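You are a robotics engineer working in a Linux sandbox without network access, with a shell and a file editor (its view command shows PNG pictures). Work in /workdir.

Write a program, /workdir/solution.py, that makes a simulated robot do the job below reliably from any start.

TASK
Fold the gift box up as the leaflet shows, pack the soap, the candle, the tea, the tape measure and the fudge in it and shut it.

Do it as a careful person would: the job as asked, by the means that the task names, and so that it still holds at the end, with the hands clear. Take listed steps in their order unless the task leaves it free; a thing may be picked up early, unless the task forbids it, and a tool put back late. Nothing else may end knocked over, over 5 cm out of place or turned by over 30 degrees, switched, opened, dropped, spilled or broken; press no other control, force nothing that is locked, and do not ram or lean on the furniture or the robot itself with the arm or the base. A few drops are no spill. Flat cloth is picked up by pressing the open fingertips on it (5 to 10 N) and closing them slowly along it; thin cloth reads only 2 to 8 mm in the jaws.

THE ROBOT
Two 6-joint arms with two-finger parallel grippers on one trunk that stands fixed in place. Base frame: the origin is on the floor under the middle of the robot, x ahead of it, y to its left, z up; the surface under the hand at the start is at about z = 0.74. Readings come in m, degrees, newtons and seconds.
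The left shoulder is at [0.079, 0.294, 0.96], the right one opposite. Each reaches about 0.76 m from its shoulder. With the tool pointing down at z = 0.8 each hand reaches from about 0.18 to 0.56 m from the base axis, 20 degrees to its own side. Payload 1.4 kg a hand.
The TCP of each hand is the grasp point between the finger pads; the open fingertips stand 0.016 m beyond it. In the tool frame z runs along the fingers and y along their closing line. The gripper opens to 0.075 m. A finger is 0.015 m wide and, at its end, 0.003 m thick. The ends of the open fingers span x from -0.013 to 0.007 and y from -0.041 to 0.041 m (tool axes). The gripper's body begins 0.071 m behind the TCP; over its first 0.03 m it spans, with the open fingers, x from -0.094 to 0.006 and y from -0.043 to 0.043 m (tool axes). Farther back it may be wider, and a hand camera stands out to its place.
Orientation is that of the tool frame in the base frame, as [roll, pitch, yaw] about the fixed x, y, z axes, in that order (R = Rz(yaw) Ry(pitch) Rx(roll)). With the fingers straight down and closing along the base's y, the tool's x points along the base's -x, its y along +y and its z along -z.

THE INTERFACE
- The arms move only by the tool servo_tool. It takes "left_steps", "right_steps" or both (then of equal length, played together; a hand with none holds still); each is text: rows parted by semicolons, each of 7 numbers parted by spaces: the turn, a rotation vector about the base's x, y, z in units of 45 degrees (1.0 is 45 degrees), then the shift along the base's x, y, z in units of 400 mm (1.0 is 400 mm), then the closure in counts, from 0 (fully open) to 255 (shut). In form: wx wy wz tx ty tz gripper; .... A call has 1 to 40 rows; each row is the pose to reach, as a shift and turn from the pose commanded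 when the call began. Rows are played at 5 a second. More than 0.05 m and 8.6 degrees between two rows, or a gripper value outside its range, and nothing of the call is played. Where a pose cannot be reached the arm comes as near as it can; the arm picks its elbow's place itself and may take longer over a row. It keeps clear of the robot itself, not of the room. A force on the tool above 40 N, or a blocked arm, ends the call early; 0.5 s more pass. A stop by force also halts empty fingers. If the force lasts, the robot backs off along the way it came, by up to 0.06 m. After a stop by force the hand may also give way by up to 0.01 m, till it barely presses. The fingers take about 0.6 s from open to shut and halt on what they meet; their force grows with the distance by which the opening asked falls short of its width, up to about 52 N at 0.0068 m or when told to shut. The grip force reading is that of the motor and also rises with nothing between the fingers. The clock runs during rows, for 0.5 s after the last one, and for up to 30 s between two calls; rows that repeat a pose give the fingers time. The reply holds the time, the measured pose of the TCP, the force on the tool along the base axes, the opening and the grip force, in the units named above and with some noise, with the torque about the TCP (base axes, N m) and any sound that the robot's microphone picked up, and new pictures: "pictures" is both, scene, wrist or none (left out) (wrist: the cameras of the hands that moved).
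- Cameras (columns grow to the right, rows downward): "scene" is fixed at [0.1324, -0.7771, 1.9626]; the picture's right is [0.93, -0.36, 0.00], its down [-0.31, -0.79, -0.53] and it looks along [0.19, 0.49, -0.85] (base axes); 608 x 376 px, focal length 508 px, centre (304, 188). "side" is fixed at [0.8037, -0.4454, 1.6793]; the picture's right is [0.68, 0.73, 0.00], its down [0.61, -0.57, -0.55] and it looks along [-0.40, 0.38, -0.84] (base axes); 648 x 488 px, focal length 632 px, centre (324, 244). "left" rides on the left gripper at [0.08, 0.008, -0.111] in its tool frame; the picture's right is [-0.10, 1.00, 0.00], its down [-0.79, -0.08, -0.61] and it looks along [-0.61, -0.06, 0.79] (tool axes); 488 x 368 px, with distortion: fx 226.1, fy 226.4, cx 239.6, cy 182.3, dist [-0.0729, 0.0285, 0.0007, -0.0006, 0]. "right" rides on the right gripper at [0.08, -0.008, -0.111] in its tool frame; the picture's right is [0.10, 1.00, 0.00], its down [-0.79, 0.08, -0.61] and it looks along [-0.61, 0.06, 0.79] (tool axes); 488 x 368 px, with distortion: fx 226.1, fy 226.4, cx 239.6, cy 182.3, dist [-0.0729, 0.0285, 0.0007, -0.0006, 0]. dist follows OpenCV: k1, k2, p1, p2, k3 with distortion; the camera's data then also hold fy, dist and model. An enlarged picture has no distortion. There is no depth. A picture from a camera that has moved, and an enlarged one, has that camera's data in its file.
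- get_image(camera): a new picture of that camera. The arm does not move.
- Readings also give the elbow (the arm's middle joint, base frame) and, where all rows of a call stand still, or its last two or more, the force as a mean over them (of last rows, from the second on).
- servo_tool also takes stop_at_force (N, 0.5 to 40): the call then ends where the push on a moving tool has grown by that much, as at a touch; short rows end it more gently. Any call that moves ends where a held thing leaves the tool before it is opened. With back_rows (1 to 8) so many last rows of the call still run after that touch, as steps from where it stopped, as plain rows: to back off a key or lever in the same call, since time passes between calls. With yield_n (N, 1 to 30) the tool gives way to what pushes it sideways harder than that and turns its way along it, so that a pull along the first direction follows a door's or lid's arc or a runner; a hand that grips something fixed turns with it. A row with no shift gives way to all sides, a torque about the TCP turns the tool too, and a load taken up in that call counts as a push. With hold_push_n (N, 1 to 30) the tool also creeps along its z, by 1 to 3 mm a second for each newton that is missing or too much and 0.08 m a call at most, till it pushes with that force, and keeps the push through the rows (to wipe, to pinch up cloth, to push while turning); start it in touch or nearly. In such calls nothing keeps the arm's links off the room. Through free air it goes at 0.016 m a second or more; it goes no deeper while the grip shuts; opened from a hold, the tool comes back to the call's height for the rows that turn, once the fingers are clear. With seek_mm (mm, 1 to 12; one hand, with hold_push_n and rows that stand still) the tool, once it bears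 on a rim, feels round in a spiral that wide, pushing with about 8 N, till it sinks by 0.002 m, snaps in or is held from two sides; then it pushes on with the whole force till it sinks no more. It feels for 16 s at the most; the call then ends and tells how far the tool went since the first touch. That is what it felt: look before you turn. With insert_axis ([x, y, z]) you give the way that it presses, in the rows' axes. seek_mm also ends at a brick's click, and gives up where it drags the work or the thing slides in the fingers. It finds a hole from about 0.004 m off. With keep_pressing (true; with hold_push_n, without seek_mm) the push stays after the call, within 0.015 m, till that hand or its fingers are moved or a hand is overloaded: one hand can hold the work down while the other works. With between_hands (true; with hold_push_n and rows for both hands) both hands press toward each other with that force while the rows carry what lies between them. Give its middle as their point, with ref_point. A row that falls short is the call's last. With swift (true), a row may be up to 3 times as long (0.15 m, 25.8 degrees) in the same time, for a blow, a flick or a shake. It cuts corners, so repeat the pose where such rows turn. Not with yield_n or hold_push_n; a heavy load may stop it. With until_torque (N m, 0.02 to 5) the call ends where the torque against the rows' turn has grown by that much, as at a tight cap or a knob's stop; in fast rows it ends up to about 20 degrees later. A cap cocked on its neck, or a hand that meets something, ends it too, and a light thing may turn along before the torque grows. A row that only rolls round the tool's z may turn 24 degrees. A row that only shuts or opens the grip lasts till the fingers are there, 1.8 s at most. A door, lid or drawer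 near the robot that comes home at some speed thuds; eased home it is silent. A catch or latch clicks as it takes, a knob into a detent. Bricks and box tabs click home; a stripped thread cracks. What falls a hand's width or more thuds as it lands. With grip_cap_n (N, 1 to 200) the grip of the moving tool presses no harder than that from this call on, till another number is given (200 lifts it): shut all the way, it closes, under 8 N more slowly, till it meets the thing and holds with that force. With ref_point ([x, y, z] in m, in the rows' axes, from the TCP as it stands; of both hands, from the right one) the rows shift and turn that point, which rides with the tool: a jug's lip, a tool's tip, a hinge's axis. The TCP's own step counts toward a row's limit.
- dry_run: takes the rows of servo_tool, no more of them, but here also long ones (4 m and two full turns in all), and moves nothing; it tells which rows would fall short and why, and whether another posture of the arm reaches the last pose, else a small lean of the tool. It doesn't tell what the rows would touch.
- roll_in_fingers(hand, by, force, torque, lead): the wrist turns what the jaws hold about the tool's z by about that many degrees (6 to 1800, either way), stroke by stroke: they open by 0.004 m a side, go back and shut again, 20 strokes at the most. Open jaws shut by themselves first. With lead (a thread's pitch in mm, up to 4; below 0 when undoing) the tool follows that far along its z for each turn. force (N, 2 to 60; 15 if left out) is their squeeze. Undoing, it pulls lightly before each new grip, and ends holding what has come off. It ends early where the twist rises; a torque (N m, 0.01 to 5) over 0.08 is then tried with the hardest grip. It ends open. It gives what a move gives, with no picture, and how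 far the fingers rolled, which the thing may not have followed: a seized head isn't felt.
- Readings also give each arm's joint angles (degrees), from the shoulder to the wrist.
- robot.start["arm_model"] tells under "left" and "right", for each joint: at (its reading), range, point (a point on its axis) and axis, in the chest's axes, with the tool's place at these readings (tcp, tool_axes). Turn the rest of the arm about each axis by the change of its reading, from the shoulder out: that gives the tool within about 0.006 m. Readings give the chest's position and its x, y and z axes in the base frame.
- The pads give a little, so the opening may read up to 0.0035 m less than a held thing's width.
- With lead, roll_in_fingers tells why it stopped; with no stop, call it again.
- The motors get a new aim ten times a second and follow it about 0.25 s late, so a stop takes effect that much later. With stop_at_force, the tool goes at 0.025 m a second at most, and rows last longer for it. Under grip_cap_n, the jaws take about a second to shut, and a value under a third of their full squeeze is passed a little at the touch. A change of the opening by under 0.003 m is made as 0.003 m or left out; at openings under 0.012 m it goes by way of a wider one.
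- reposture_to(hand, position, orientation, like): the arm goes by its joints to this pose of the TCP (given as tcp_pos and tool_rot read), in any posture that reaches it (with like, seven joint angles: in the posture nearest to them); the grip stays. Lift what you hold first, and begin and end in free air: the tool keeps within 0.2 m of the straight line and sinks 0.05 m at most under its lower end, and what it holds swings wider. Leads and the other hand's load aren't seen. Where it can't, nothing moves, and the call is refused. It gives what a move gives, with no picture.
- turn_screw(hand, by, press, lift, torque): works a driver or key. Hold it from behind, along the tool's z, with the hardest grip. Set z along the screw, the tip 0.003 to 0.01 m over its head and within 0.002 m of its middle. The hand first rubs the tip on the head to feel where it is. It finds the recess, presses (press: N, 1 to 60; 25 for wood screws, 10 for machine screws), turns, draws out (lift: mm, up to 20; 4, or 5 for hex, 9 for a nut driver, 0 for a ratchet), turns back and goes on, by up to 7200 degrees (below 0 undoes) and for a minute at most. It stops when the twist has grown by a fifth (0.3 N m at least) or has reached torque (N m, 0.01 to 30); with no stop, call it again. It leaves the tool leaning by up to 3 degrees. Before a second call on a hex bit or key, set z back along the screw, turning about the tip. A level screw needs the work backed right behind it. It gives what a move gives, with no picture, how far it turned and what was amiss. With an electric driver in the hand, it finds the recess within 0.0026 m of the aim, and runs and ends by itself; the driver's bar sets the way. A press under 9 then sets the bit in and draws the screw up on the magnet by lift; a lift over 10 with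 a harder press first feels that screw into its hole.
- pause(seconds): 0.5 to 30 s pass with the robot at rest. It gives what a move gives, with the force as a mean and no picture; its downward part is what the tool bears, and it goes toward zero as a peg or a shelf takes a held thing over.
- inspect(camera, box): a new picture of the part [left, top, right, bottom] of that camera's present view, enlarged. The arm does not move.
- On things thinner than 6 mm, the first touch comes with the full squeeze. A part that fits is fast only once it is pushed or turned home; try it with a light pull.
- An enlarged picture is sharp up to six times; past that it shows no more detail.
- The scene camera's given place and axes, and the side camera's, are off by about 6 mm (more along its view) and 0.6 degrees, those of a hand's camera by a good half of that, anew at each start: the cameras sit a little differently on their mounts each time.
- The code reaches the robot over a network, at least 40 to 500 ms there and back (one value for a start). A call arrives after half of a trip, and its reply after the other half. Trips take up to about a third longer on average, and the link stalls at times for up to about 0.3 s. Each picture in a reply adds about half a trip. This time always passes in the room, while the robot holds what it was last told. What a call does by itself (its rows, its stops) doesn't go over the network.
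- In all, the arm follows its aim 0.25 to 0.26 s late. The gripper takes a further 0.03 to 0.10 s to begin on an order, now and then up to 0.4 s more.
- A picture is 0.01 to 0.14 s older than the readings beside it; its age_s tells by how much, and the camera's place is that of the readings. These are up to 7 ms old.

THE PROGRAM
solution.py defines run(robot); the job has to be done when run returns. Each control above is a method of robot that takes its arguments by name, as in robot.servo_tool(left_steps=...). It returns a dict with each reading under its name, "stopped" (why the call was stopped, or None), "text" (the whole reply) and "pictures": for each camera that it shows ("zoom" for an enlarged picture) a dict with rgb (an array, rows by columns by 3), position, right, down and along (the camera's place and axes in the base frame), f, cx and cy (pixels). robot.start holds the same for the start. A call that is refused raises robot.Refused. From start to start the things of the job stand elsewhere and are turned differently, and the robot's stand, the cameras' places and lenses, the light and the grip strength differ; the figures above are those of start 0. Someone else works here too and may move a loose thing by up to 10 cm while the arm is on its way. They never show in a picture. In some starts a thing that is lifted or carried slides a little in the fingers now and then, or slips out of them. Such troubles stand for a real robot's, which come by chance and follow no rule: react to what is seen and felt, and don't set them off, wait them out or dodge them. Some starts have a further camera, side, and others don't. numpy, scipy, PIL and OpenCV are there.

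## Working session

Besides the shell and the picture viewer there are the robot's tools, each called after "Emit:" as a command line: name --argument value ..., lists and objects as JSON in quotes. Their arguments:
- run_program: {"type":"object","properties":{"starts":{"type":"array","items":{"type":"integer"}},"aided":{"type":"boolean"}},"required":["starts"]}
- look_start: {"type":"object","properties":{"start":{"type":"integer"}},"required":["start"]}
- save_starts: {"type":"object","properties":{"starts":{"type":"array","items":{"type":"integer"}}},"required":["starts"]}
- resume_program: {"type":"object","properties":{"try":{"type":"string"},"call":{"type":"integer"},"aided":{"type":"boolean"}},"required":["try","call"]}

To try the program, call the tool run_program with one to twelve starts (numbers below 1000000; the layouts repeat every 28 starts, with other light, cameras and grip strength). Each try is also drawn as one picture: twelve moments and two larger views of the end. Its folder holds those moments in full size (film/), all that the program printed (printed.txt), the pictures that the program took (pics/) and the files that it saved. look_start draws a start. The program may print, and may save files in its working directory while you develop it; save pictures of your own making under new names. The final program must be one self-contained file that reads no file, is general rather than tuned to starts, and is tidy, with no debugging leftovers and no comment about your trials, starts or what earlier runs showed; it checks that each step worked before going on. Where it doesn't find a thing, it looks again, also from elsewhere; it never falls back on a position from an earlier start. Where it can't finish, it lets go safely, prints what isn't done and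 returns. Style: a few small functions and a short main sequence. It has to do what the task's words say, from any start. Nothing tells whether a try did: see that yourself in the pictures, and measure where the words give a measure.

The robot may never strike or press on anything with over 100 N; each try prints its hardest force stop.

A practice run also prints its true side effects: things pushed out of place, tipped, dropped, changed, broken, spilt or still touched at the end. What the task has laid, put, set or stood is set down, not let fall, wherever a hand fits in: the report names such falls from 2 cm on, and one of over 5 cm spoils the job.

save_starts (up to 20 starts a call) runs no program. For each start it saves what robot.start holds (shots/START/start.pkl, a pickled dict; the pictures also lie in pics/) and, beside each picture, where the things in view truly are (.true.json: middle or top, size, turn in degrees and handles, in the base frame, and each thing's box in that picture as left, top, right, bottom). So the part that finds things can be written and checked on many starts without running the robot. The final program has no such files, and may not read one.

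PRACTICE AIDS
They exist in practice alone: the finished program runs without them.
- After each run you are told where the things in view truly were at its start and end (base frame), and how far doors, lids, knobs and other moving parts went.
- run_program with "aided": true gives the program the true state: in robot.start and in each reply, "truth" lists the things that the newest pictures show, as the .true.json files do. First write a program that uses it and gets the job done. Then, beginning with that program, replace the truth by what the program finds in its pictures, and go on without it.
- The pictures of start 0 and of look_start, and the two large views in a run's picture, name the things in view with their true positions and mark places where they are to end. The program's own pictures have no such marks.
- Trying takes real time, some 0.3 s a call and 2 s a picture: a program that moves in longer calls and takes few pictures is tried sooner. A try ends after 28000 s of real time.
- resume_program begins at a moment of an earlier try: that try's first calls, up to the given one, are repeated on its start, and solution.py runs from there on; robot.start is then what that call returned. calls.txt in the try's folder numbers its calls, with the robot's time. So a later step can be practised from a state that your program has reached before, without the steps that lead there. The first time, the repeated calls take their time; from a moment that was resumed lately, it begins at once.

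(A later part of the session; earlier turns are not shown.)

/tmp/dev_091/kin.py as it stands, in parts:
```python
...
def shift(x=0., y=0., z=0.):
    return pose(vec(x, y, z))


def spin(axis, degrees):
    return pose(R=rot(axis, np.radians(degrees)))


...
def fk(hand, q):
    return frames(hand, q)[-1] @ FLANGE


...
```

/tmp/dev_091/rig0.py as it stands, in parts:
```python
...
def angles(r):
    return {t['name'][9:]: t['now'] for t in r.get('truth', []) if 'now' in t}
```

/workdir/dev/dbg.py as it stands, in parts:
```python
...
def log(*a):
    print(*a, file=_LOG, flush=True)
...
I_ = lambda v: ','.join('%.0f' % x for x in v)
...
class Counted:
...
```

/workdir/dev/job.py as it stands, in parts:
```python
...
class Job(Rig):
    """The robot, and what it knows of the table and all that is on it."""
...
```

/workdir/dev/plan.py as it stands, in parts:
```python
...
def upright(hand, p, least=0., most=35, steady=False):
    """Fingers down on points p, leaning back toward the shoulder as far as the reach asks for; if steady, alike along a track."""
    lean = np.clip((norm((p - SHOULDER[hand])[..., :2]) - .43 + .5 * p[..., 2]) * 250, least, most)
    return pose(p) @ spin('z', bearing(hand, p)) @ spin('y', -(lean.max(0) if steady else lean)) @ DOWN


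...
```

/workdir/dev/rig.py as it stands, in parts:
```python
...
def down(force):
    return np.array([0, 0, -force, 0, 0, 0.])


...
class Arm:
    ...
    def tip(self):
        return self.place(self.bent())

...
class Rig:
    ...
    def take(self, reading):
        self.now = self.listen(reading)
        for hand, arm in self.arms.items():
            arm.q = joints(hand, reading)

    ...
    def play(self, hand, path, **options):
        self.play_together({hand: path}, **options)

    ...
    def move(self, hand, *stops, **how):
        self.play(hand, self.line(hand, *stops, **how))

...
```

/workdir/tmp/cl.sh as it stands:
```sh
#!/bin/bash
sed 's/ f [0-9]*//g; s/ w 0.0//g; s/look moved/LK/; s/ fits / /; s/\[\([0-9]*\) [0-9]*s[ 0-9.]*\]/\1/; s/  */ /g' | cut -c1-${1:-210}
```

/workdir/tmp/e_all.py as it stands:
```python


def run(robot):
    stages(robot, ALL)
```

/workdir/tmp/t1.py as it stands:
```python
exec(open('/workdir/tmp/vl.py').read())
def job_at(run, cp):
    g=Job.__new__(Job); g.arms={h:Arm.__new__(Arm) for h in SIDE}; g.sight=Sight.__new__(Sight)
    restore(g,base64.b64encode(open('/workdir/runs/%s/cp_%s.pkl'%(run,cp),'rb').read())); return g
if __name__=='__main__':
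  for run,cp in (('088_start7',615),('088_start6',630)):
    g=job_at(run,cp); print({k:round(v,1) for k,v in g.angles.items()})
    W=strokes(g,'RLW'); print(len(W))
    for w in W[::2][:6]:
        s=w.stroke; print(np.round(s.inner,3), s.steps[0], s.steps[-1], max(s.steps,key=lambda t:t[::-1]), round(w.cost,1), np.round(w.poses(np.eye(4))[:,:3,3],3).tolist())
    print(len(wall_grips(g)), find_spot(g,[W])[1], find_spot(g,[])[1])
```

```bash
cd /workdir; for s in 58 67 72 73 74 75 76 78; do echo == $s; sed -n '/CHECKPOINT ears/,/CHECKPOINT front/p' runs/092_start$s/out.txt | grep 'rolling\|NOTE\|seated' | tail -n +6 | tmp/cl.sh 150 | sed 's/| [lr] [-0-9]*,[12][0-9],[0-9]* d [-0-9,]* F [-0-9,]*//; s/[LR][BF]E=[0-9.]*//g; s/[LR]S=[0-9.]*//g; s/^[0-9]* rolling//' | tail -12 | tr '\n' ';' | sed 's/  */ /g'; echo; done; sed -n '/CHECKPOINT ears/,$p' runs/092_start77/out.txt | awk '/^\[41[0-9]|^\[42[0-9]/' | tmp/cl.sh 150 | sed 's/| [lr] [-0-9]*,[12][0-9],[0-9]* d [-0-9,]* F [-0-9,]*//; s/[LR][BF]E=[0-9.]*//g; s/[LR]S=[0-9.]*//g; s/^[0-9]* rolling//' | tr '\n' ';'| sed 's/  */ /g'; tail -12 runs/092_start77/out.txt | tmp/cl.sh 170
```

```text
== 58
 IW=57.2 | l 3,-80,14 d 3,1,-14 F 1,-1,2 w 30.7 ; IW=59.9 | l 4,-80,11 d 4,1,-10 F 2,-3,3 w 27.5 ; IW=57.2 | l 4,-78,5 d 4,-0,-2 F 1,-7,16 w 31.2 ; FW=89.9 IW=108.5 WT=71.7 | l 4,-88,4 d 4,-0,-2 F -3,-0,1 w 8.6 ; IW=102.7 WT=76.2 | l 1,-88,14 d 1,-1,-10 F 0,-3,-3 w 13.0 ; NOTE 436 heard: click, click; IW=100.8 WT=79.6 | l 3,-88,11 d 3,-1,-11 F -3,-1,-0 w 9.1 ;
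== 67
 IW=57.9 | l -4,-81,13 d -4,-1,-8 F 2,-3,4 w 28.0 ; FW=88.8 | l -2,-82,8 d -2,-4,1 F 3,-8,18 w 29.7 ; FW=90.2 IW=109.4 WT=70.8 | l -3,-89,5 d -3,-2,-1 F -4,0,0 w 8.5 ; IW=108.4 WT=69.7 | l -4,-89,16 d -4,-2,-7 F -0,-3,-3 w 13.5 ; NOTE 550 heard: click, click; IW=100.0 WT=80.4 | l 1,-89,10 d 1,-2,-12 F 2,-4,-0 w 9.0 ;
== 72
 IW=57.2 | l 2,-81,13 d 2,-0,-9 F 3,-3,3 w 28.1 ; IW=58.9 | l 3,-80,5 d 3,-3,-2 F 0,-4,17 w 29.1 ; FW=89.9 IW=109.0 WT=71.2 | l 3,-89,4 d 3,-1,-3 F -4,1,1 w 8.6 ; WT=69.7 | l 2,-89,13 d 2,-2,-10 F 0,-4,-4 w 13.0 ; IW=102.1 WT=78.3 | l 4,-90,11 d 4,-2,-11 F -3,-1,1 w 9.1 ; IW=100.7 | l 2,-79,4 d 2,-2,-3 F 3,-8,18 w 31.2 ; NOTE 492 heard: click, click; WT=80.3 | l 2,-90,4 d 2,-2,-3 F -6,0,1 w 8.6 ; IW=98.9 | l 2,-89,11 d 2,-3,-12 F -1,-4,-4 w 13.0 ; WT=81.1 | l 4,-90,9 d 4,-2,-12 F -4,-1,1 w 9.1 ;
== 73
 IW=59.9 WT=92.6 | l -0,-82,19 d -0,-1,-3 F 2,-1,4 w 26.6 ; FW=89.0 IW=56.6 WT=96.2 | l 1,-79,6 d 1,-1,-1 F 1,-4,14 w 31.0 ; FW=90.0 IW=109.5 WT=70.7 | l 1,-89,5 d 1,-2,-1 F -5,0,-1 w 8.3 ; IW=108.3 WT=69.7 | l -2,-88,19 d -2,-1,-4 F -1,-3,-4 w 13.7 ; IW=101.3 WT=79.1 | l -0,-89,17 d -0,-1,-5 F -3,-0,-0 w 9.2 ; IW=100.3 | l -2,-79,5 d -2,-1,-1 F 2,-7,16 w 31.1 ; IW=101.4 | l -1,-89,5 d -1,-1,-2 F -6,-1,-1 w 8.5 ; IW=100.2 | l -1,-88,18 d -1,-1,-5 F -0,-4,-4 w 13.7 ; NOTE 397 heard: click, click; WT=79.9 | l 1,-89,16 d 1,-1,-5 F -2,-2,0 w 9.2 ;
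== 74
 IW=61.4 | l 2,-83,10 d 2,-2,-12 F 1,-2,3 w 26.0 ; IW=56.0 | l 2,-81,3 d 2,-4,-3 F 2,-6,18 w 31.6 ; FW=90.2 IW=110.7 WT=69.4 | l 3,-90,4 d 3,-2,-2 F -4,-2,2 w 8.4 ; FW=89.5 IW=105.5 | l 1,-90,12 d 1,-3,-12 F -0,-3,-3 w 13.6 ; NOTE 451 heard: click, click; FW=90.3 IW=100.7 WT=79.8 | l 2,-91,9 d 2,-3,-13 F -2,-2,0 w 9.2 ;
== 75
 IW=58.5 | r -7,-80,13 d -7,1,-9 F -3,-3,3 w 27.3; IW=63.2 WT=96.1 | r -7,-82,5 d -7,-4,-1 F -2,-8,20 w 30.2; FW=89.9 IW=109.0 WT=71.2 | r -7,-87,4 d -7,0,-2 F 5,1,2 w 8.7; IW=108.3 WT=69.7 | r -6,-87,15 d -6,-1,-9 F -1,-3,-2 w 13.0; IW=101.0 WT=79.4 | r -8,-89,7 d -8,-1,-14 F 2,0,-0 w 9.0; IW=99.7 | r -4,-78,4 d -4,-0,-2 F -2,-7,20 w 31.0; NOTE 465 heard: click, click; WT=80.2 | r -3,-87,5 d -3,1,-2 F 5,1,2 w 8.7; IW=99.0 | r -5,-87,12 d -5,-0,-11 F 0,-3,-3 w 13.0; IW=99.7 | r -8,-88,9 d -8,0,-12 F 4,1,0 w 9.3;
== 76
 IW=56.1 | l 3,-83,15 d 3,-2,-6 F 1,-3,3 w 28.1 ; IW=58.7 | l 4,-83,5 d 4,-6,-1 F 1,-7,16 w 31.6 ; FW=90.0 IW=109.9 WT=70.2 | l 3,-92,4 d 3,-4,-2 F -3,-1,1 w 8.3 ; IW=108.4 | l -0,-91,16 d -0,-4,-8 F 1,-3,-4 w 13.7 ; IW=101.3 WT=79.1 | l 2,-92,13 d 2,-4,-8 F -3,-1,-0 w 9.1 ; NOTE 418 stopped in row 4 (left hand): LIMIT at 40 N [0.9, 0.7, 3.9] [-0.3, -2.4, 5.4]; NOTE 428 heard: click, click;428 seated WT=90.1 | l 0,-89,53 d 0,-2,1 F 1,1,28;
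== 78
 IW=55.6 WT=96.3 | l 3,-82,16 d 3,-1,-5 F 3,-3,2 w 27.4 ; IW=58.5 | l 3,-80,3 d 3,-2,-3 F 1,-4,15 w 29.3 ; FW=90.0 IW=109.5 WT=70.7 | l 3,-90,4 d 3,-2,-2 F -2,-0,-1 w 8.3 ; IW=108.5 WT=69.6 | l -1,-89,18 d -1,-2,-6 F 0,-3,-3 w 13.8 ; IW=103.3 WT=77.0 | l 1,-90,16 d 1,-2,-6 F -2,-1,-0 w 9.1 ; IW=102.0 | l -1,-79,3 d -1,-1,-4 F 0,-5,14 w 31.0 ; WT=78.0 | l -1,-89,5 d -1,-1,-2 F -5,0,0 w 8.5 ; IW=100.6 | l -1,-89,18 d -1,-2,-6 F -0,-3,-4 w 13.8 ; NOTE 530 heard: click, click; WT=79.7 | l 1,-90,15 d 1,-2,-7 F -3,-1,0 w 9.1 ;
 FW=90.3 | l -1,-67,51 d -1,7,5 F -0,-2,2 w 61.1 ; FW=86.0 IW=94.3 WT=51.0 | l 7,-83,22 d 7,-2,-19 F 1,2,1 w 38.1 ; FW=89.2 IW=103.9 WT=66.3 | l 11,-95,14 d 11,-15,-21 F 1,1,2 w 35.4 ; FW=88.5 IW=97.3 | l 12,-88,13 d 12,-7,-15 F 1,-1,2 w 29.6 ; IW=93.6 WT=64.1 | l 11,-82,11 d 11,-2,-10 F 2,-2,2 w 26.7 ; IW=90.8 WT=60.6 | l 9,-78,5 d 9,-1,-1 F 2,-5,15 w 31.2 ; FW=90.2 IW=114.3 WT=65.5 | l 10,-90,6 d 10,-2,-1 F -1,-2,1 w 8.5 ; IW=109.8 | l 9,-89,8 d 9,-3,-15 F -0,-4,-6 w 13.1 ; IW=111.3 WT=68.7 | l 11,-90,7 d 11,-2,-15 F -1,-1,0 w 9.0 ; FW=88.3 IW=94.4 WT=60.2 | l 4,-81,6 d 4,-3,-0 F 2,-6,16 w 31.4 ; FW=90.0 IW=109.9 WT=70.2 | l 5,-90,5 d 5,-2,-1 F -2,-1,1 w 8.6 ; IW=107.4 WT=67.9 | l 4,-89,10 d 4,-2,-13 F -1,-4,-4 w 13.2 ; IW=109.1 WT=71.0 | l 7,-90,8 d 7,-2,-13 F -4,1,-3 w 9.0 ; FW=88.2 IW=91.9 WT=59.4 | l 2,-78,5 d 2,-0,-1 F 2,-7,16 w 31.2 ; FW=90.2 IW=114.3 WT=65.6 | l 3,-89,6 d 3,-2,-1 F -3,-1,1 w 8.6 ; IW=109.9 | l 2,-89,13 d 2,-3,-11 F -0,-2,-0 w 13.2 ; WT=70.0 | l 5,-89,11 d 5,-2,-11 F -2,-0,0 w 9.0 ;963 rolling IW=111.7 WT=68.3 | l 11,-91,8 d 11,-3,-14 F -1,-1,-1 w 9.0 | r 3,23,8 d 3,-2,5 F 3,3,28
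964 rolling FW=88.8 IW=101.7 RS=87.5 WT=61.5 | l 4,-87,6 d 4,-9,-0 F 2,-6,18 w 30.4 | r 3,23,8 d 3,-2,5 F 2,3,26
965 rolling FW=90.3 IW=109.7 RS=88.3 WT=70.4 | l 5,-90,6 d 5,-2,-1 F -1,-1,0 w 8.7 | r 3,23,8 d 3,-2,5 F 1,3,26
966 rolling IW=108.6 WT=66.5 | l 4,-90,10 d 4,-3,-14 F -0,-3,-5 w 13.3 | r 3,23,8 d 3,-2,5 F 2,3,26
967 rolling IW=110.0 WT=70.0 | l 7,-91,8 d 7,-3,-13 F -2,-2,-4 w 9.1 | r 3,23,8 d 3,-2,5 F 2,3,27
 NOTE 968 stopped in row 4 (left hand): LIMIT at 40 N [0.2, 1.3, 4.0] [-1.2, -3.2, 5.3]
trying again: stopped in row 4 (left hand): the force on the tool passed i
 unsure 194 95
 unsure 0 149
976 LK -0,-9,1 0/149 UNSURE err 347,448,-60.6 BOXWRONG IW=58.2(+10.5)! FW=45.0(+30.7)! RFE=86.0(+4.0) LFE=84.8(-18.8)! RS=86.2(-6.1)! LS=85.8(-7.4)! LBE=89.9(-4.3)
AGAIN the inner wall does not click in
TROUBLE the inner wall does not click in
```

```bash
cd /workdir; for s in 58 67 72 74 75 76 77; do echo == $s; sed -n '/CHECKPOINT ears/,/CHECKPOINT front/p' runs/092_start$s/out.txt | grep 'rolling\|rolled\|let go\|top IW' | head -8 | tmp/cl.sh 190 | sed 's/| [lr] [-0-9]*,[12][0-9],[0-9]* d [-0-9,]* F [-0-9,]*//; s/[LR][BF]E=[0-9.]*//g; s/[LR]S=[0-9.]*//g; s/^[0-9]* rolling//; s/^[0-9]* //; s/\.[0-9]//g' | tr '\n' ';' | sed 's/  */ /g'; echo; done
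```

```text
== 58
let go FW=42 IW=9 WT=2 ;rolled FW=91 IW=24 WT=64 | l -0,-81,45 d -0,12,-13 F -2,-1,6 w 65 ;FW=88 IW=33 WT=73 | l -0,-84,36 d -0,11,-15 F -1,2,4 w 65 ;FW=87 IW=39 WT=90 | l -1,-89,25 d -1,2,-19 F 2,1,5 w 58 ;FW=88 IW=61 WT=93 | l 0,-91,19 d 0,-7,-21 F 2,2,3 w 44 ;IW=63 WT=95 | l 2,-87,14 d 2,-7,-21 F 1,1,3 w 33 ;IW=57 | l 3,-80,14 d 3,1,-14 F 1,-1,2 w 30 ;IW=59 | l 4,-80,11 d 4,1,-10 F 2,-3,3 w 27 ;
== 67
top IW=29 WT=11 | l -2,-163,27 d -2,-6,6 F -0,-5,21 w 51;let go BW=0 FW=40 IW=12 ;rolled FW=90 IW=27 WT=63 | l -4,-84,46 d -4,10,-11 F -1,-1,4 w 66 ;FW=86 IW=28 WT=87 | l -5,-88,32 d -5,7,-19 F -1,2,3 w 66 ;FW=88 IW=36 WT=96 | l -6,-92,25 d -6,-1,-20 F 3,1,5 w 58 ;IW=49 WT=97 | l -6,-91,22 d -6,-7,-18 F 2,0,4 w 45 ;IW=55 | l -5,-85,15 d -5,-5,-19 F 3,1,3 w 34 ;WT=96 | l -4,-81,14 d -4,-1,-14 F 3,-1,2 w 30 ;
== 72
top IW=6 WT=1 | l 2,-158,21 d 2,-2,1 F 1,-4,19 w 48;let go FW=43 IW=8 WT=2 ;rolled FW=90 IW=22 WT=64 | l -0,-78,45 d -0,15,-12 F -0,-0,3 w 65 ;FW=84 IW=25 WT=83 | l -0,-83,34 d -0,12,-17 F -0,2,5 w 65 ;FW=85 IW=34 WT=88 | l -2,-85,28 d -2,6,-16 F 2,1,4 w 57 ;FW=88 IW=53 WT=96 | l -1,-90,18 d -1,-6,-23 F 2,1,3 w 44 ;IW=59 | l 1,-87,15 d 1,-7,-20 F 0,1,4 w 33 ;IW=54 | l 1,-81,14 d 1,-0,-14 F 1,-0,2 w 30 ;
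== 74
top IW=8 | l 0,-162,20 d 0,-6,-1 F -1,-2,20 w 48;let go BW=0 FW=37 IW=11 WT=2 ;rolled FW=90 IW=27 WT=65 | l -2,-86,44 d -2,7,-14 F -2,0,5 w 63 ;FW=86 WT=90 | l -2,-91,31 d -2,4,-20 F -1,2,4 w 63 ;FW=88 IW=37 WT=96 | l -3,-95,25 d -3,-4,-20 F 2,1,5 w 58 ;IW=57 | l -2,-95,20 d -2,-11,-20 F 1,2,5 w 44 ;IW=62 | l 0,-90,14 d 0,-10,-21 F 1,1,3 w 34 ;IW=59 | l 2,-85,12 d 2,-5,-16 F 2,0,3 w 31 ;
== 75
top IW=24 WT=14 | r -4,-165,22 d -4,-8,2 F -1,-5,21 w 51;let go FW=41 IW=9 WT=3 ;rolled FW=91 IW=23 WT=62 | r -5,-82,46 d -5,11,-11 F 0,-0,6 w 65;FW=84 IW=26 WT=80 | r -4,-87,37 d -4,8,-14 F 0,3,5 w 66;FW=86 IW=38 WT=87 | r -3,-89,28 d -3,2,-16 F -2,1,6 w 58;FW=88 IW=52 WT=97 | r -3,-90,22 d -3,-6,-19 F -1,1,5 w 45;IW=57 | r -5,-85,17 d -5,-5,-18 F -2,0,3 w 34;IW=55 | r -7,-80,14 d -7,1,-14 F -2,-0,3 w 31;
== 76
top IW=26 WT=13 | l 5,-162,21 d 5,-6,1 F -0,-4,21 w 51;let go FW=40 IW=10 ;rolled FW=90 IW=25 WT=61 | l 1,-84,47 d 1,10,-10 F -0,1,4 w 65 ;FW=84 IW=29 WT=78 | l 1,-88,37 d 1,7,-13 F 1,3,5 w 65 ;FW=85 IW=36 WT=86 | l -0,-89,29 d -0,2,-15 F 2,2,4 w 57 ;FW=88 IW=51 WT=95 | l 0,-92,22 d 0,-8,-19 F 2,2,4 w 44 ;IW=54 WT=96 | l 2,-88,20 d 2,-8,-15 F 2,1,4 w 33 ;IW=51 | l 3,-82,17 d 3,-2,-11 F 2,1,3 w 30 ;
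== 77
top IW=25 WT=13 | l 1,-162,22 d 1,-6,1 F -0,-4,22 w 51;let go FW=41 IW=10 ;rolled FW=89 IW=24 WT=60 | l -4,-79,50 d -4,15,-7 F -1,1,4 w 63 ;FW=83 IW=29 WT=75 | l -3,-83,38 d -3,12,-13 F -2,4,6 w 63 ;FW=84 IW=47 WT=74 | l -4,-86,30 d -4,5,-14 F 1,2,4 w 58 ;FW=87 IW=74 WT=78 | l -4,-93,20 d -4,-8,-20 F 1,1,3 w 43 ;IW=79 WT=79 | l -1,-89,17 d -1,-9,-17 F 2,0,3 w 34 ;IW=72 WT=78 | l 1,-82,17 d 1,-1,-11 F 2,-1,1 w 31 ;
```

```bash
cd /workdir; cat > tmp/t9.py <<'E'
exec(open('/workdir/tmp/t1.py').read().split("if __name__")[0])
import glob,re
for run,lo,hi in (('092_start70',270,380),('092_start78',330,440),('092_start74',150,230),('092_start67',190,260)):
    print(run)
    for c in sorted(int(re.findall(r'cp_(\d+)',f)[0]) for f in glob.glob('/workdir/runs/%s/cp_[0-9]*.pkl'%run)):
        if lo<=c<=hi:
            g=job_at(run,c); print(c,*['%s cmd-read %s tip-goal %s z %.0f|'%(h[0],I_((a.sent-fk(h,a.q))[:3,3]*1000),I_((a.tip()-a.goal)[:3,3]*1000),a.goal[2,3]*1000) for h,a in g.arms.items()], 'LS %.0f'%g.angles['LS'])
E
python3 tmp/t9.py; grep -A9 '^\[378' runs/092_start78/out.txt | tmp/cl.sh 150 | head -6
```

```text
092_start70
273 l cmd-read -3,-1,1 tip-goal -3,-3,-2 z 293| r cmd-read 2,2,15 tip-goal 4,1,4 z 93| LS 31
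284 l cmd-read -2,-1,0 tip-goal -3,-3,-2 z 293| r cmd-read 2,3,17 tip-goal 4,2,3 z 93| LS 41
298 l cmd-read -2,-1,1 tip-goal -4,-3,-2 z 293| r cmd-read 2,3,16 tip-goal 5,3,2 z 93| LS 65
311 l cmd-read -0,-0,-0 tip-goal 0,0,0 z 291| r cmd-read 4,3,3 tip-goal -6,4,-4 z 283| LS 75
322 l cmd-read -0,-0,-0 tip-goal 0,0,0 z 291| r cmd-read 8,0,22 tip-goal 0,1,-5 z 93| LS 45
333 l cmd-read -0,-0,-0 tip-goal 0,0,0 z 291| r cmd-read 9,-0,23 tip-goal -1,3,-2 z 93| LS 35
344 l cmd-read 0,0,0 tip-goal 0,0,0 z 291| r cmd-read 6,-1,22 tip-goal 1,3,2 z 93| LS 46
355 l cmd-read 0,0,0 tip-goal 0,0,0 z 291| r cmd-read 7,-0,23 tip-goal -1,2,1 z 93| LS 48
366 l cmd-read 0,0,0 tip-goal 0,0,0 z 291| r cmd-read 9,1,23 tip-goal 0,2,1 z 93| LS 50
377 l cmd-read 0,0,0 tip-goal 0,0,0 z 291| r cmd-read 7,-1,22 tip-goal 3,4,3 z 93| LS 51
092_start78
342 l cmd-read 0,0,0 tip-goal -0,-0,-0 z 288| r cmd-read 11,-1,23 tip-goal 2,7,2 z 93| LS 65
356 l cmd-read 0,0,0 tip-goal -0,-0,-0 z 288| r cmd-read 11,-1,23 tip-goal 2,7,1 z 93| LS 68
365 l cmd-read 0,0,0 tip-goal 0,0,0 z 288| r cmd-read 5,1,21 tip-goal 2,1,-2 z 70| LS 68
378 l cmd-read 0,0,0 tip-goal 0,0,0 z 288| r cmd-read 4,5,6 tip-goal -5,1,-7 z 281| LS 75
390 l cmd-read 0,0,0 tip-goal 0,0,0 z 288| r cmd-read 5,2,19 tip-goal 2,1,-1 z 70| LS 65
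404 l cmd-read 0,0,0 tip-goal 0,0,0 z 288| r cmd-read -3,7,2 tip-goal 1,-1,-3 z 281| LS 80
418 l cmd-read 0,0,0 tip-goal 0,0,0 z 288| r cmd-read -3,6,2 tip-goal 0,0,-3 z 281| LS 85
424 l cmd-read 4,2,15 tip-goal 4,0,3 z 71| r cmd-read -2,5,3 tip-goal -1,1,-4 z 281| LS 85
438 l cmd-read 8,-0,12 tip-goal 0,1,1 z 70| r cmd-read 6,2,16 tip-goal 0,1,-2 z 70| LS 85
092_start74
151 l cmd-read 3,-5,14 tip-goal 5,2,2 z 89| r cmd-read 0,4,-1 tip-goal 0,3,-0 z 281| LS 0
162 l cmd-read 4,-4,15 tip-goal 3,1,2 z 89| r cmd-read -0,4,-0 tip-goal 0,4,-1 z 281| LS 0
173 l cmd-read 2,-5,12 tip-goal 2,2,3 z 93| r cmd-read -0,3,-0 tip-goal 1,4,-1 z 281| LS 0
183 l cmd-read 2,0,21 tip-goal 5,-2,-4 z 83| r cmd-read 0,0,0 tip-goal 0,0,0 z 280| LS 0
189 l cmd-read -0,6,17 tip-goal 7,-3,-3 z 74| r cmd-read 0,0,0 tip-goal 0,0,0 z 280| LS 0
203 l cmd-read 2,-2,20 tip-goal 6,2,2 z 89| r cmd-read 0,-0,0 tip-goal -0,0,-0 z 280| LS 0
214 l cmd-read 2,-2,20 tip-goal 4,2,5 z 89| r cmd-read 0,-0,0 tip-goal -0,0,-0 z 280| LS 0
225 l cmd-read 3,9,22 tip-goal 3,-5,-2 z 88| r cmd-read 1,0,-1 tip-goal -1,-0,0 z 280| LS 2
092_start67
193 l cmd-read 6,-1,15 tip-goal -1,-5,1 z 93| r cmd-read -0,4,-0 tip-goal -1,3,-1 z 286| LS -0
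207 l cmd-read 5,-0,16 tip-goal 1,-5,2 z 93| r cmd-read -1,4,-0 tip-goal -1,3,-1 z 286| LS -0
216 l cmd-read 6,-3,21 tip-goal -0,-0,-1 z 71| r cmd-read 0,0,0 tip-goal 0,0,0 z 286| LS -2
222 l cmd-read 1,-6,19 tip-goal 2,-0,0 z 71| r cmd-read 0,0,0 tip-goal 0,0,0 z 286| LS -1
234 l cmd-read 5,-0,18 tip-goal 2,-1,0 z 71| r cmd-read 0,0,0 tip-goal 0,0,0 z 286| LS -2
243 l cmd-read 5,1,19 tip-goal 3,-3,-1 z 71| r cmd-read 0,0,0 tip-goal 0,0,0 z 286| LS -1
252 l cmd-read 7,-2,19 tip-goal 1,0,-1 z 71| r cmd-read 0,0,0 tip-goal 0,0,0 z 286| LS -1
378 LK 26,5,4 278/4 err 0,-1,-0.3
 skid 5,0
386 pressed LS inside 53 to 162 lean 30 LS=57.6 | r -71,-1,5 d 0,-1,2 F 1,1,27 w 74.7
 NOTE 387 stopped in row 6 (right hand): LIMIT at 40 N [0.4, -0.2, 0.3] [-0.4, -0.5, 5.3]
trying again: stopped in row 6 (right hand): the force on the tool passed 
390 LK 11,0,3 387/4 err -1,-2,-0.7 LS=64.5(+0.7)
```

```bash
cd /workdir; sed -n 1,150p dev/kin.py | grep -n 'def \|^[A-Z]' | head -60; cat mk.py; cp tmp/e.py tmp/e_all.py; cat > tmp/e.py <<'E'
from scipy.spatial.transform import Rotation as _R
def run(robot):
    r = Counted(robot); g = Job(r); g.box = np.eye(4); hand = 'right'; a = g.arms[hand]
    T = upright(hand, np.array([.45, -.12, .08])) @ spin('z', 60)
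    def say(t): log(t, 'cmd-read', I_((a.sent - fk(hand, a.q))[:3, 3] * 1000), 'tip-goal', I_((a.tip() - a.goal)[:3, 3] * 1000), np.round(np.degrees(a.q), 1), g.now['time_s'])
    def updown(t):
        g.move(hand, shift(z=.04) @ T); g.move(hand, T); say(t)
    g.move(hand, T); say('first'); updown('again')
    def sync():
        k = dict(hand=hand, position=a.sent[:3, 3].tolist(), orientation=_R.from_matrix(a.sent[:3, :3]).as_euler('xyz', degrees=True).tolist(), like=list(g.now[hand + '_joint angles']))
        rep = r.reposture_to(**k); g.take(rep); log([l for l in rep['text'].split('\n') if not l.startswith(('left', 'right', 'chest', 'truth'))], rep[hand + '_grip_width'])
    sync(); say('synced'); updown('after sync')
    for k in range(2):
        try: g.move(hand, shift(z=-.08) @ T, step=.01); g.move(hand, shift(z=-.08) @ T, push=down(45), hold=4); g.play(hand, [(shift(z=-.15) @ T, .03, down(45))] * 5)
        except Trouble as e: log(e)
        say('stopped'); g.move(hand, T); updown('after stop'); sync(); say('synced'); updown('after sync')
E
python3 mk.py
```

```text
15:def rot(axis, angle):
23:def pose(p=(0, 0, 0), R=np.eye(3)):
29:def vec(*parts):
33:def shift(x=0., y=0., z=0.):
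37:def spin(axis, degrees):
41:def planar(x, y, degrees):
45:def heading(T):
49:def wrap(degrees, period=360):
53:def inv(T):
58:def apply(T, P):
65:def norm(v):
69:def rotvec(R):
73:def twist(x):
77:def between(A, B, t):
82:def apart(A, B):
88:SIDE = {'left': 1, 'right': -1}
89:OTHER = {'left': 'right', 'right': 'left'}
90:SHOULDER = {hand: np.array([.06, .3 * side, .96]) for hand, side in SIDE.items()}
91:LINKS = [('z', None), ('y', (.02, 0, 0)), ('y', (0, 0, .264)), ('y', (.245, 0, .06)), ('x', (0, 0, -.074)), ('z', (0, 0, 0))]
92:LIMITS = np.radians([[-148, -88, -88, -178, -88, -118], [148, 118, 85, -2, 88, 118]])
93:DOWN = spin('y', 180)
94:FLANGE = shift(-.044, 0, -.1663) @ DOWN
95:TIP = shift(.001, 0, .015)
96:MASSES = [(1, (0, 0, .13), 1.47), (2, (.12, 0, .054), .98), (3, (0, 0, -.054), .47), (4, (0, 0, -.01), .4), (5, (0, 0, -.07), .6)]
99:def joints(hand, reading):
104:def frames(hand, q):
112:def fk(hand, q):
116:def jacobian(hand, q):
124:def ik(hand, T):
138:def leeway(q):
143:def gravity_torque(hand, q):
"""mk.py [RUN:CALL_OR_STAGE[:STAGE_DONE] ...]"""
import sys, glob, base64, pickle, re
parts = open('/workdir/parts.txt').read().split()
src = ''.join(open('/workdir/' + p).read() for p in parts)
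res = {}
for a in sys.argv[1:]:
    a = a.split(':')
    f = glob.glob('/workdir/runs/%s*/cp_%s.pkl' % (a[0], a[1]))[0]
    b = open(f, 'rb').read(); n = pickle.loads(b)[0]
    t = [float(l.split()[1]) for l in open(f.rsplit('/', 1)[0] + '/calls.txt') if l.split()[0] == str(n)][0]
    res[t] = (a[-1], base64.b64encode(b).decode())
    print('resume', f.split('/')[3], 'call', n, 't', t)
open('/workdir/solution.py', 'w').write(src + '\nRESUME = %r\n' % (res,))
```

Emit:
run_program --starts '[70]' --aided true

```text
start 70: the program ran to its end; ended at 35 s after 24 calls; force stops 2, the hardest at 52 N; side effects: none; picture: runs/093_start70/film.png
truly, at the start (base frame, m): gift box middle [0.531, -0.108, 0.741], turned 152.0 degrees; soap middle [0.494, 0.195, 0.75], turned 128.0 degrees; gift box inside top [0.531, -0.109, 0.743], turned 152.0 degrees; candle middle [0.385, 0.27, 0.75], turned 41.0 degrees; tea middle [0.637, 0.287, 0.75], turned -46.0 degrees; tape measure middle [0.371, -0.559, 0.749], turned 129.0 degrees; fudge middle [0.675, -0.342, 0.75], turned 166.0 degrees; gift box lid flap middle [0.374, -0.402, 0.741], turned to 0.0 degrees (shut 90.0, open 0.0); gift box lid middle [0.424, -0.308, 0.741], turned to 0.0 degrees (shut 90.0, open 0.0); gift box left lid wing middle [0.512, -0.359, 0.741], turned to 0.0 degrees (shut 90.0, open 0.0); gift box right lid wing middle [0.333, -0.264, 0.741], turned to 0.0 degrees (shut 90.0, open 0.0); gift box back wall middle [0.477, -0.21, 0.741], turned to -0.0 degrees (shut 90.0, open 0.0); gift box left back ear middle [0.575, -0.262, 0.741], turned to 0.0 degrees (shut 90.0, open 0.0); gift box right back ear middle [0.379, -0.158, 0.741], turned to 0.0 degrees (shut 90.0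, open 0.0)
truly, at the end (base frame, m): gift box middle [0.531, -0.108, 0.741], turned 152.0 degrees; soap middle [0.494, 0.195, 0.75], turned 128.0 degrees; gift box inside top [0.531, -0.109, 0.743], turned 152.0 degrees; candle middle [0.385, 0.27, 0.75], turned 41.0 degrees; tea middle [0.637, 0.287, 0.75], turned -46.0 degrees; tape measure middle [0.371, -0.559, 0.749], turned 129.0 degrees; fudge middle [0.675, -0.342, 0.75], turned 166.0 degrees; gift box right side middle [0.433, -0.055, 0.742], turned to 0.4 degrees (shut 90.0, open 0.0); gift box right back ear middle [0.379, -0.158, 0.742], turned to 1.0 degrees (shut 90.0, open 0.0); gift box back wall middle [0.477, -0.21, 0.742], turned to 0.2 degrees (shut 90.0, open 0.0); gift box right lid wing middle [0.333, -0.264, 0.742], turned to 0.0 degrees (shut 90.0, open 0.0); gift box right front ear middle [0.489, 0.048, 0.742], turned to -0.0 degrees (shut 90.0, open 0.0); gift box lid middle [0.424, -0.308, 0.742], turned to -0.3 degrees (shut 90.0, open 0.0); gift box left side middle [0.629, -0.16, 0.741], turned to 0.0 degrees (shut 90.0, open 0.0); gift box left back ear middle [0.575, -0.262, 0.742], turned to 0.1 degrees (shut 90.0, open 0.0); gift box front wall middle [0.586, -0.005, 0.742], turned to 0.1 degrees (shut 90.0, open 0.0)
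truly, parts that move: gift box lid flap turns from 90 (shut) to 0 (open) degrees: 0 at the start, 0 to 0 on the way, 0 at the end; gift box lid turns from 90 (shut) to 0 (open) degrees: 0 at the start, -0.3 to 0 on the way, -0.3 at the end; gift box left lid wing turns from 90 (shut) to 0 (open) degrees: 0 at the start, 0 to 0 on the way, 0 at the end; gift box right lid wing turns from 90 (shut) to 0 (open) degrees: 0 at the start, 0 to 0 on the way, 0 at the end; gift box back wall turns from 90 (shut) to 0 (open) degrees: -0 at the start, -0 to 0.3 on the way, 0.2 at the end; gift box left back ear turns from 90 (shut) to 0 (open) degrees: 0 at the start, 0 to 0.1 on the way, 0.1 at the end; gift box right back ear turns from 90 (shut) to 0 (open) degrees: 0 at the start, 0 to 1 on the way, 1 at the end; gift box right side turns from 90 (shut) to 0 (open) degrees: 0 at the start, 0 to 0.4 on the way, 0.4 at the end
```

```bash
cd /workdir; cat runs/093_start70/out.txt | cut -c1-330
```

```text
first cmd-read 7,3,-4 tip-goal -1,0,-0 [ 19.6  36.   -0.4 -46.5   1.2 -53.3] 3.8
again cmd-read 2,0,-11 tip-goal -6,-1,-2 [ 19.8  35.9   0.  -45.4   0.6 -55.3] 6.3
['time_s: 7.1'] 0.075
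synced cmd-read -2,-1,-11 tip-goal -1,0,-2 [ 19.8  35.9   0.1 -46.7   0.6 -55.3] 7.1
after sync cmd-read 2,0,-9 tip-goal -6,-1,-3 [ 19.8  36.4  -0.4 -45.3   0.6 -55.3] 9.7
  NOTE 9 stopped in row 3 (right hand): LIMIT at 52 N  [0.1, -0.2, -0.2] [2.3, -0.4, 9.2]
stopped in row 3 (right hand): the force on the tool passed its limit at 52 N (the readings are from after the stop); the commanded pose is now the measured one
stopped cmd-read 0,0,0 tip-goal 0,0,0 [ 19.6  44.8   4.  -54.4  -2.1 -54.5] 15.2
after stop cmd-read 7,4,2 tip-goal -11,-5,-13 [ 19.2  36.6   1.7 -46.8   1.  -55.1] 18.9
['time_s: 19.7', 'stops so far: 1, the hardest at 52 N'] 0.0297
synced cmd-read 3,2,1 tip-goal -7,-3,-13 [ 19.3  36.6   1.6 -47.9   1.  -55.1] 19.7
after sync cmd-read 3,2,-9 tip-goal -7,-3,-3 [ 19.2  36.    0.1 -45.4   1.1 -55.1] 22.1
  NOTE 18 stopped in row 3 (right hand): LIMIT at 51 N  [0.0, -0.1, 0.0] [1.1, -1.1, 8.7]
stopped in row 3 (right hand): the force on the tool passed its limit at 51 N (the readings are from after the stop); the commanded pose is now the measured one
stopped cmd-read 0,0,0 tip-goal 0,0,0 [ 19.   45.    4.  -58.5   2.2 -54.9] 27.7
after stop cmd-read 9,6,1 tip-goal -13,-8,-13 [ 19.8  36.2   2.2 -46.7  -0.5 -54.8] 31.2
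['time_s: 32.1', 'stops so far: 2, the hardest at 52 N'] 0.0297
synced cmd-read -0,2,-4 tip-goal -4,-4,-8 [ 19.8  36.2   1.1 -47.5  -0.3 -54.5] 32.1
after sync cmd-read 0,2,-9 tip-goal -5,-4,-4 [ 19.8  35.9   0.4 -46.2  -0.2 -54.5] 34.7
```

```bash
cd /workdir && cat parts.txt && wc -l dev/*.py && cp tmp/e_all.py tmp/e.py && cat tmp/e.py && cat dev/rig.py
```

```text
dev/kin.py dev/rig.py dev/box.py dev/things.py dev/view.py dev/sight.py dev/find.py dev/plan.py dev/look.py dev/slide.py dev/fold.py dev/tray.py dev/pack.py dev/lid.py dev/job.py dev/dbg.py tmp/e.py
    19 dev/aid.py
    52 dev/box.py
   137 dev/dbg.py
    34 dev/fake.py
   101 dev/find.py
   145 dev/fold.py
    37 dev/job.py
   150 dev/kin.py
   183 dev/lid.py
   149 dev/look.py
    22 dev/main.py
    77 dev/model0.py
   208 dev/pack.py
   263 dev/plan.py
   190 dev/rig.py
    54 dev/rig0.py
   239 dev/sight.py
   125 dev/slide.py
    29 dev/things.py
   218 dev/tray.py
    63 dev/view.py
  2495 total


def run(robot):
    stages(robot, ALL)


# ---------------------------------------------------------------- moving the soft arms

STIFFNESS = np.array([80., 80, 80, 10, 10, 10])
PLAY = np.radians([.15, .06, 0, .05, .11, .15])
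SAG = np.radians([0, .06, .05, .7, 1., 0])
DROOP = np.radians([0, .1, .25, 0, 0, 0])
FREE = np.zeros(6)
WIDE = .075


class Trouble(Exception):
    """A step did not go as it should."""


class Slipped(Trouble):
    """What lay between the jaws has left them."""


def down(force):
    return np.array([0, 0, -force, 0, 0, 0.])


def wrench(T, *forces):
    """Forces, as pairs of point and force, summed up about the fingertips."""
    return sum(np.r_[f, np.cross(p - T[:3, 3], f)] for p, f in forces)


def giving(hand, q, push):
    """How far the joints give under a push, and what part that is of the most that the robot lets them trail."""
    J = jacobian(hand, q)
    give = push @ J / STIFFNESS
    lag = (J @ give[..., None])[..., 0]
    return give, np.maximum(norm(lag[..., :3]) / .108, norm(lag[..., 3:]) / .31)


class Arm:
    """One arm. Poses are those of the fingertips, in a frame whose z = 0 is the table top."""

    def __init__(self, hand, reading):
        self.hand, self.width = hand, WIDE
        self.stand, self.offset = shift(z=-.74), np.zeros(6)
        self.q = joints(hand, reading)
        self.restart(fk(hand, self.q))

    def restart(self, sent):
        self.aim, self.sent = self.q.copy(), sent
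        self.way = self.lead = self.push = self.trim = FREE
        self.goal = self.tip()

    def place(self, q):
        return self.stand @ fk(self.hand, q + self.offset) @ TIP

    def solve(self, T):
        return ik(self.hand, inv(self.stand) @ T @ inv(TIP)) - self.offset

    def correct(self, stand, offset):
        q, self.stand, self.offset = self.solve(self.goal), stand, offset
        self.goal = self.place(q)

    def bent(self):
        return self.q - PLAY * self.way + SAG * (gravity_torque(self.hand, self.q) - self.push @ jacobian(self.hand, self.q))

    def pressing(self, T, push):
        """Pushes that build up to the one given: the fingertips first sink straight in, so that they do not skid."""
        J = jacobian(self.hand, self.solve(T))
        sinking = np.linalg.solve(J / STIFFNESS @ J.T + 1e-7 * np.eye(6), down(.007))
        return [sinking / 2, sinking, *np.linspace(sinking, push, 5), push]

    def tip(self):
        return self.place(self.bent())

    def command(self, T, push):
        """The pose to ask for, so that the joints, which trail and give, get to T and push so hard there."""
        q = self.solve(T)
        weight = gravity_torque(self.hand, q)
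        q = q - SAG * weight + self.trim
        moves = abs(q - self.aim) > .001
        friction = np.radians([.26, .15 + .13 * abs(weight[1]), .95, .75, .62, .48])
        self.way = np.where(moves, np.sign(q - self.aim), self.way)
        self.lead = self.lead + np.clip(self.way - self.lead, *(np.array([-1, 1]) * (.7 if push.any() else 2)))
        self.aim, self.goal, self.push = np.where(moves, q, self.aim), T, push
        give, strain = giving(self.hand, self.aim, push)
        return fk(self.hand, np.clip(self.aim + self.lead * (friction + PLAY) - DROOP + give / max(1, strain), *LIMITS))

    def row(self, T, width):
        step = np.r_[rotvec(T[:3, :3] @ self.sent[:3, :3].T) / (np.pi / 4), (T - self.sent)[:3, 3] / .4]
        return ' '.join('%.5f' % v for v in step) + ' %d' % round(255 * np.clip(1 - width / WIDE, 0, 1))


class Rig:
    def __init__(self, robot):
        self.robot, self.now, self.clicks = robot, robot.start, 0
        self.arms = {hand: Arm(hand, self.now) for hand in SIDE}

    def listen(self, reply):
        self.clicks += ''.join(re.findall('heard:.*', reply['text'])).count('click')
        return reply

    def take(self, reading):
        self.now = self.listen(reading)
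        for hand, arm in self.arms.items():
            arm.q = joints(hand, reading)

    def wait(self, seconds):
        self.take(self.robot.pause(seconds=seconds))

    def opening(self, hand):
        return self.now[hand + '_grip_width']

    def force(self, hand):
        return np.array(self.now[hand + '_wrist_force'])

    def play(self, hand, path, **options):
        self.play_together({hand: path}, **options)

    def play_together(self, paths, **options):
        """One row for each (pose, opening, push) of the paths; rows that are too long are split."""
        arms = [self.arms[hand] for hand in paths]
        rows, last = [], [arm.sent for arm in arms]
        for steps in zip(*paths.values()):
            asked = [arm.command(T, push) for arm, (T, _, push) in zip(arms, steps)]
            n = 1 + int(np.max([apart(A, B) / (.048, .145) for A, B in zip(last, asked)]))
            rows += [[(between(A, B, (k + 1) / n), step[1]) for A, B, step in zip(last, asked, steps)] for k in range(n)]
            last = asked
        for k in range(0, len(rows), 40):
            self.send(dict(zip(arms, zip(*rows[k:k + 40]))), options if k + 40 >= len(rows) else {})

    def send(self, rows, options):
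        steps = {arm.hand + '_steps': '; '.join(arm.row(*row) for row in rows[arm]) for arm in rows}
        try:
            self.take(self.robot.servo_tool(**steps, **options))
        except self.robot.Refused as refusal:
            for arm in rows:
                arm.restart(arm.sent)
            raise Trouble(str(refusal))
        short = re.search(r'as far as the arm can: row (\d+)', self.now['text'])
        for arm, own in rows.items():
            arm.sent, arm.width = own[int(short[1]) - 1 if short else -1]
        if 'now the measured one' in self.now['text']:
            for arm in self.arms.values():
                arm.restart(fk(arm.hand, arm.q))
        if self.now['stopped'] or short and int(short[1]) < len(own):
            for arm in rows:
                arm.restart(arm.sent)
            raise (Slipped if 'left the tool' in self.now['text'] else Trouble)(self.now['stopped'] or 'a move fell short')

    def line(self, hand, *stops, step=.03, width=None, push=FREE, hold=0):
        """The path that leads straight from one pose to the next."""
        arm, path = self.arms[hand], []
        for A, B in zip((arm.goal,) + stops, stops):
            n = 1 + int((apart(A, B) / (step, min(.12, step * 12))).max())
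            path += [(between(A, B, (k + 1) / n), arm.width if width is None else width, push) for k in range(n)]
        return path + path[-1:] * hold

    def move(self, hand, *stops, **how):
        self.play(hand, self.line(hand, *stops, **how))

    def settle(self, hand):
        """In free air, take out what the joints still lack of the goal."""
        arm = self.arms[hand]
        for _ in range(2):
            if (apart(arm.tip(), arm.goal) < (.0012, .012)).all():
                break
            lack = arm.solve(arm.goal) - arm.bent()
            arm.trim = arm.trim + np.where(abs(lack) > .0015, np.clip(lack, -.02, .02), 0)
            self.play(hand, [(arm.goal, arm.width, FREE)] * 2)

    def press(self, hand, T, push):
        """Set the fingertips down from just above a pose, and push there."""
        arm = self.arms[hand]
        self.play(hand, self.line(hand, T, step=.004) + [(T, arm.width, p) for p in arm.pressing(T, push)])

    def plant(self, hand, T, push):
        """Press on a spot. If the fingertips come down beside it, lift them and allow for that."""
        arm = self.arms[hand]
        self.press(hand, T, push)
        for _ in range(2):
            miss = (T - arm.tip())[:2, 3]
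            if norm(miss) > .0045:
                log('  skid', I_(miss * 1000))
                self.play(hand, [(T, arm.width, p) for p in arm.pressing(T, push)[::-2]] + [(shift(z=.009) @ T, arm.width, FREE)])
                arm.trim = arm.trim + arm.solve(shift(*.8 * miss) @ T) - arm.solve(T)
                self.grip(hand, arm.width, 2)
                self.press(hand, T, push)

    def grip(self, hand, width, rows=3, **options):
        arm = self.arms[hand]
        self.play(hand, [(arm.goal, width, arm.push)] * rows, **options)
```

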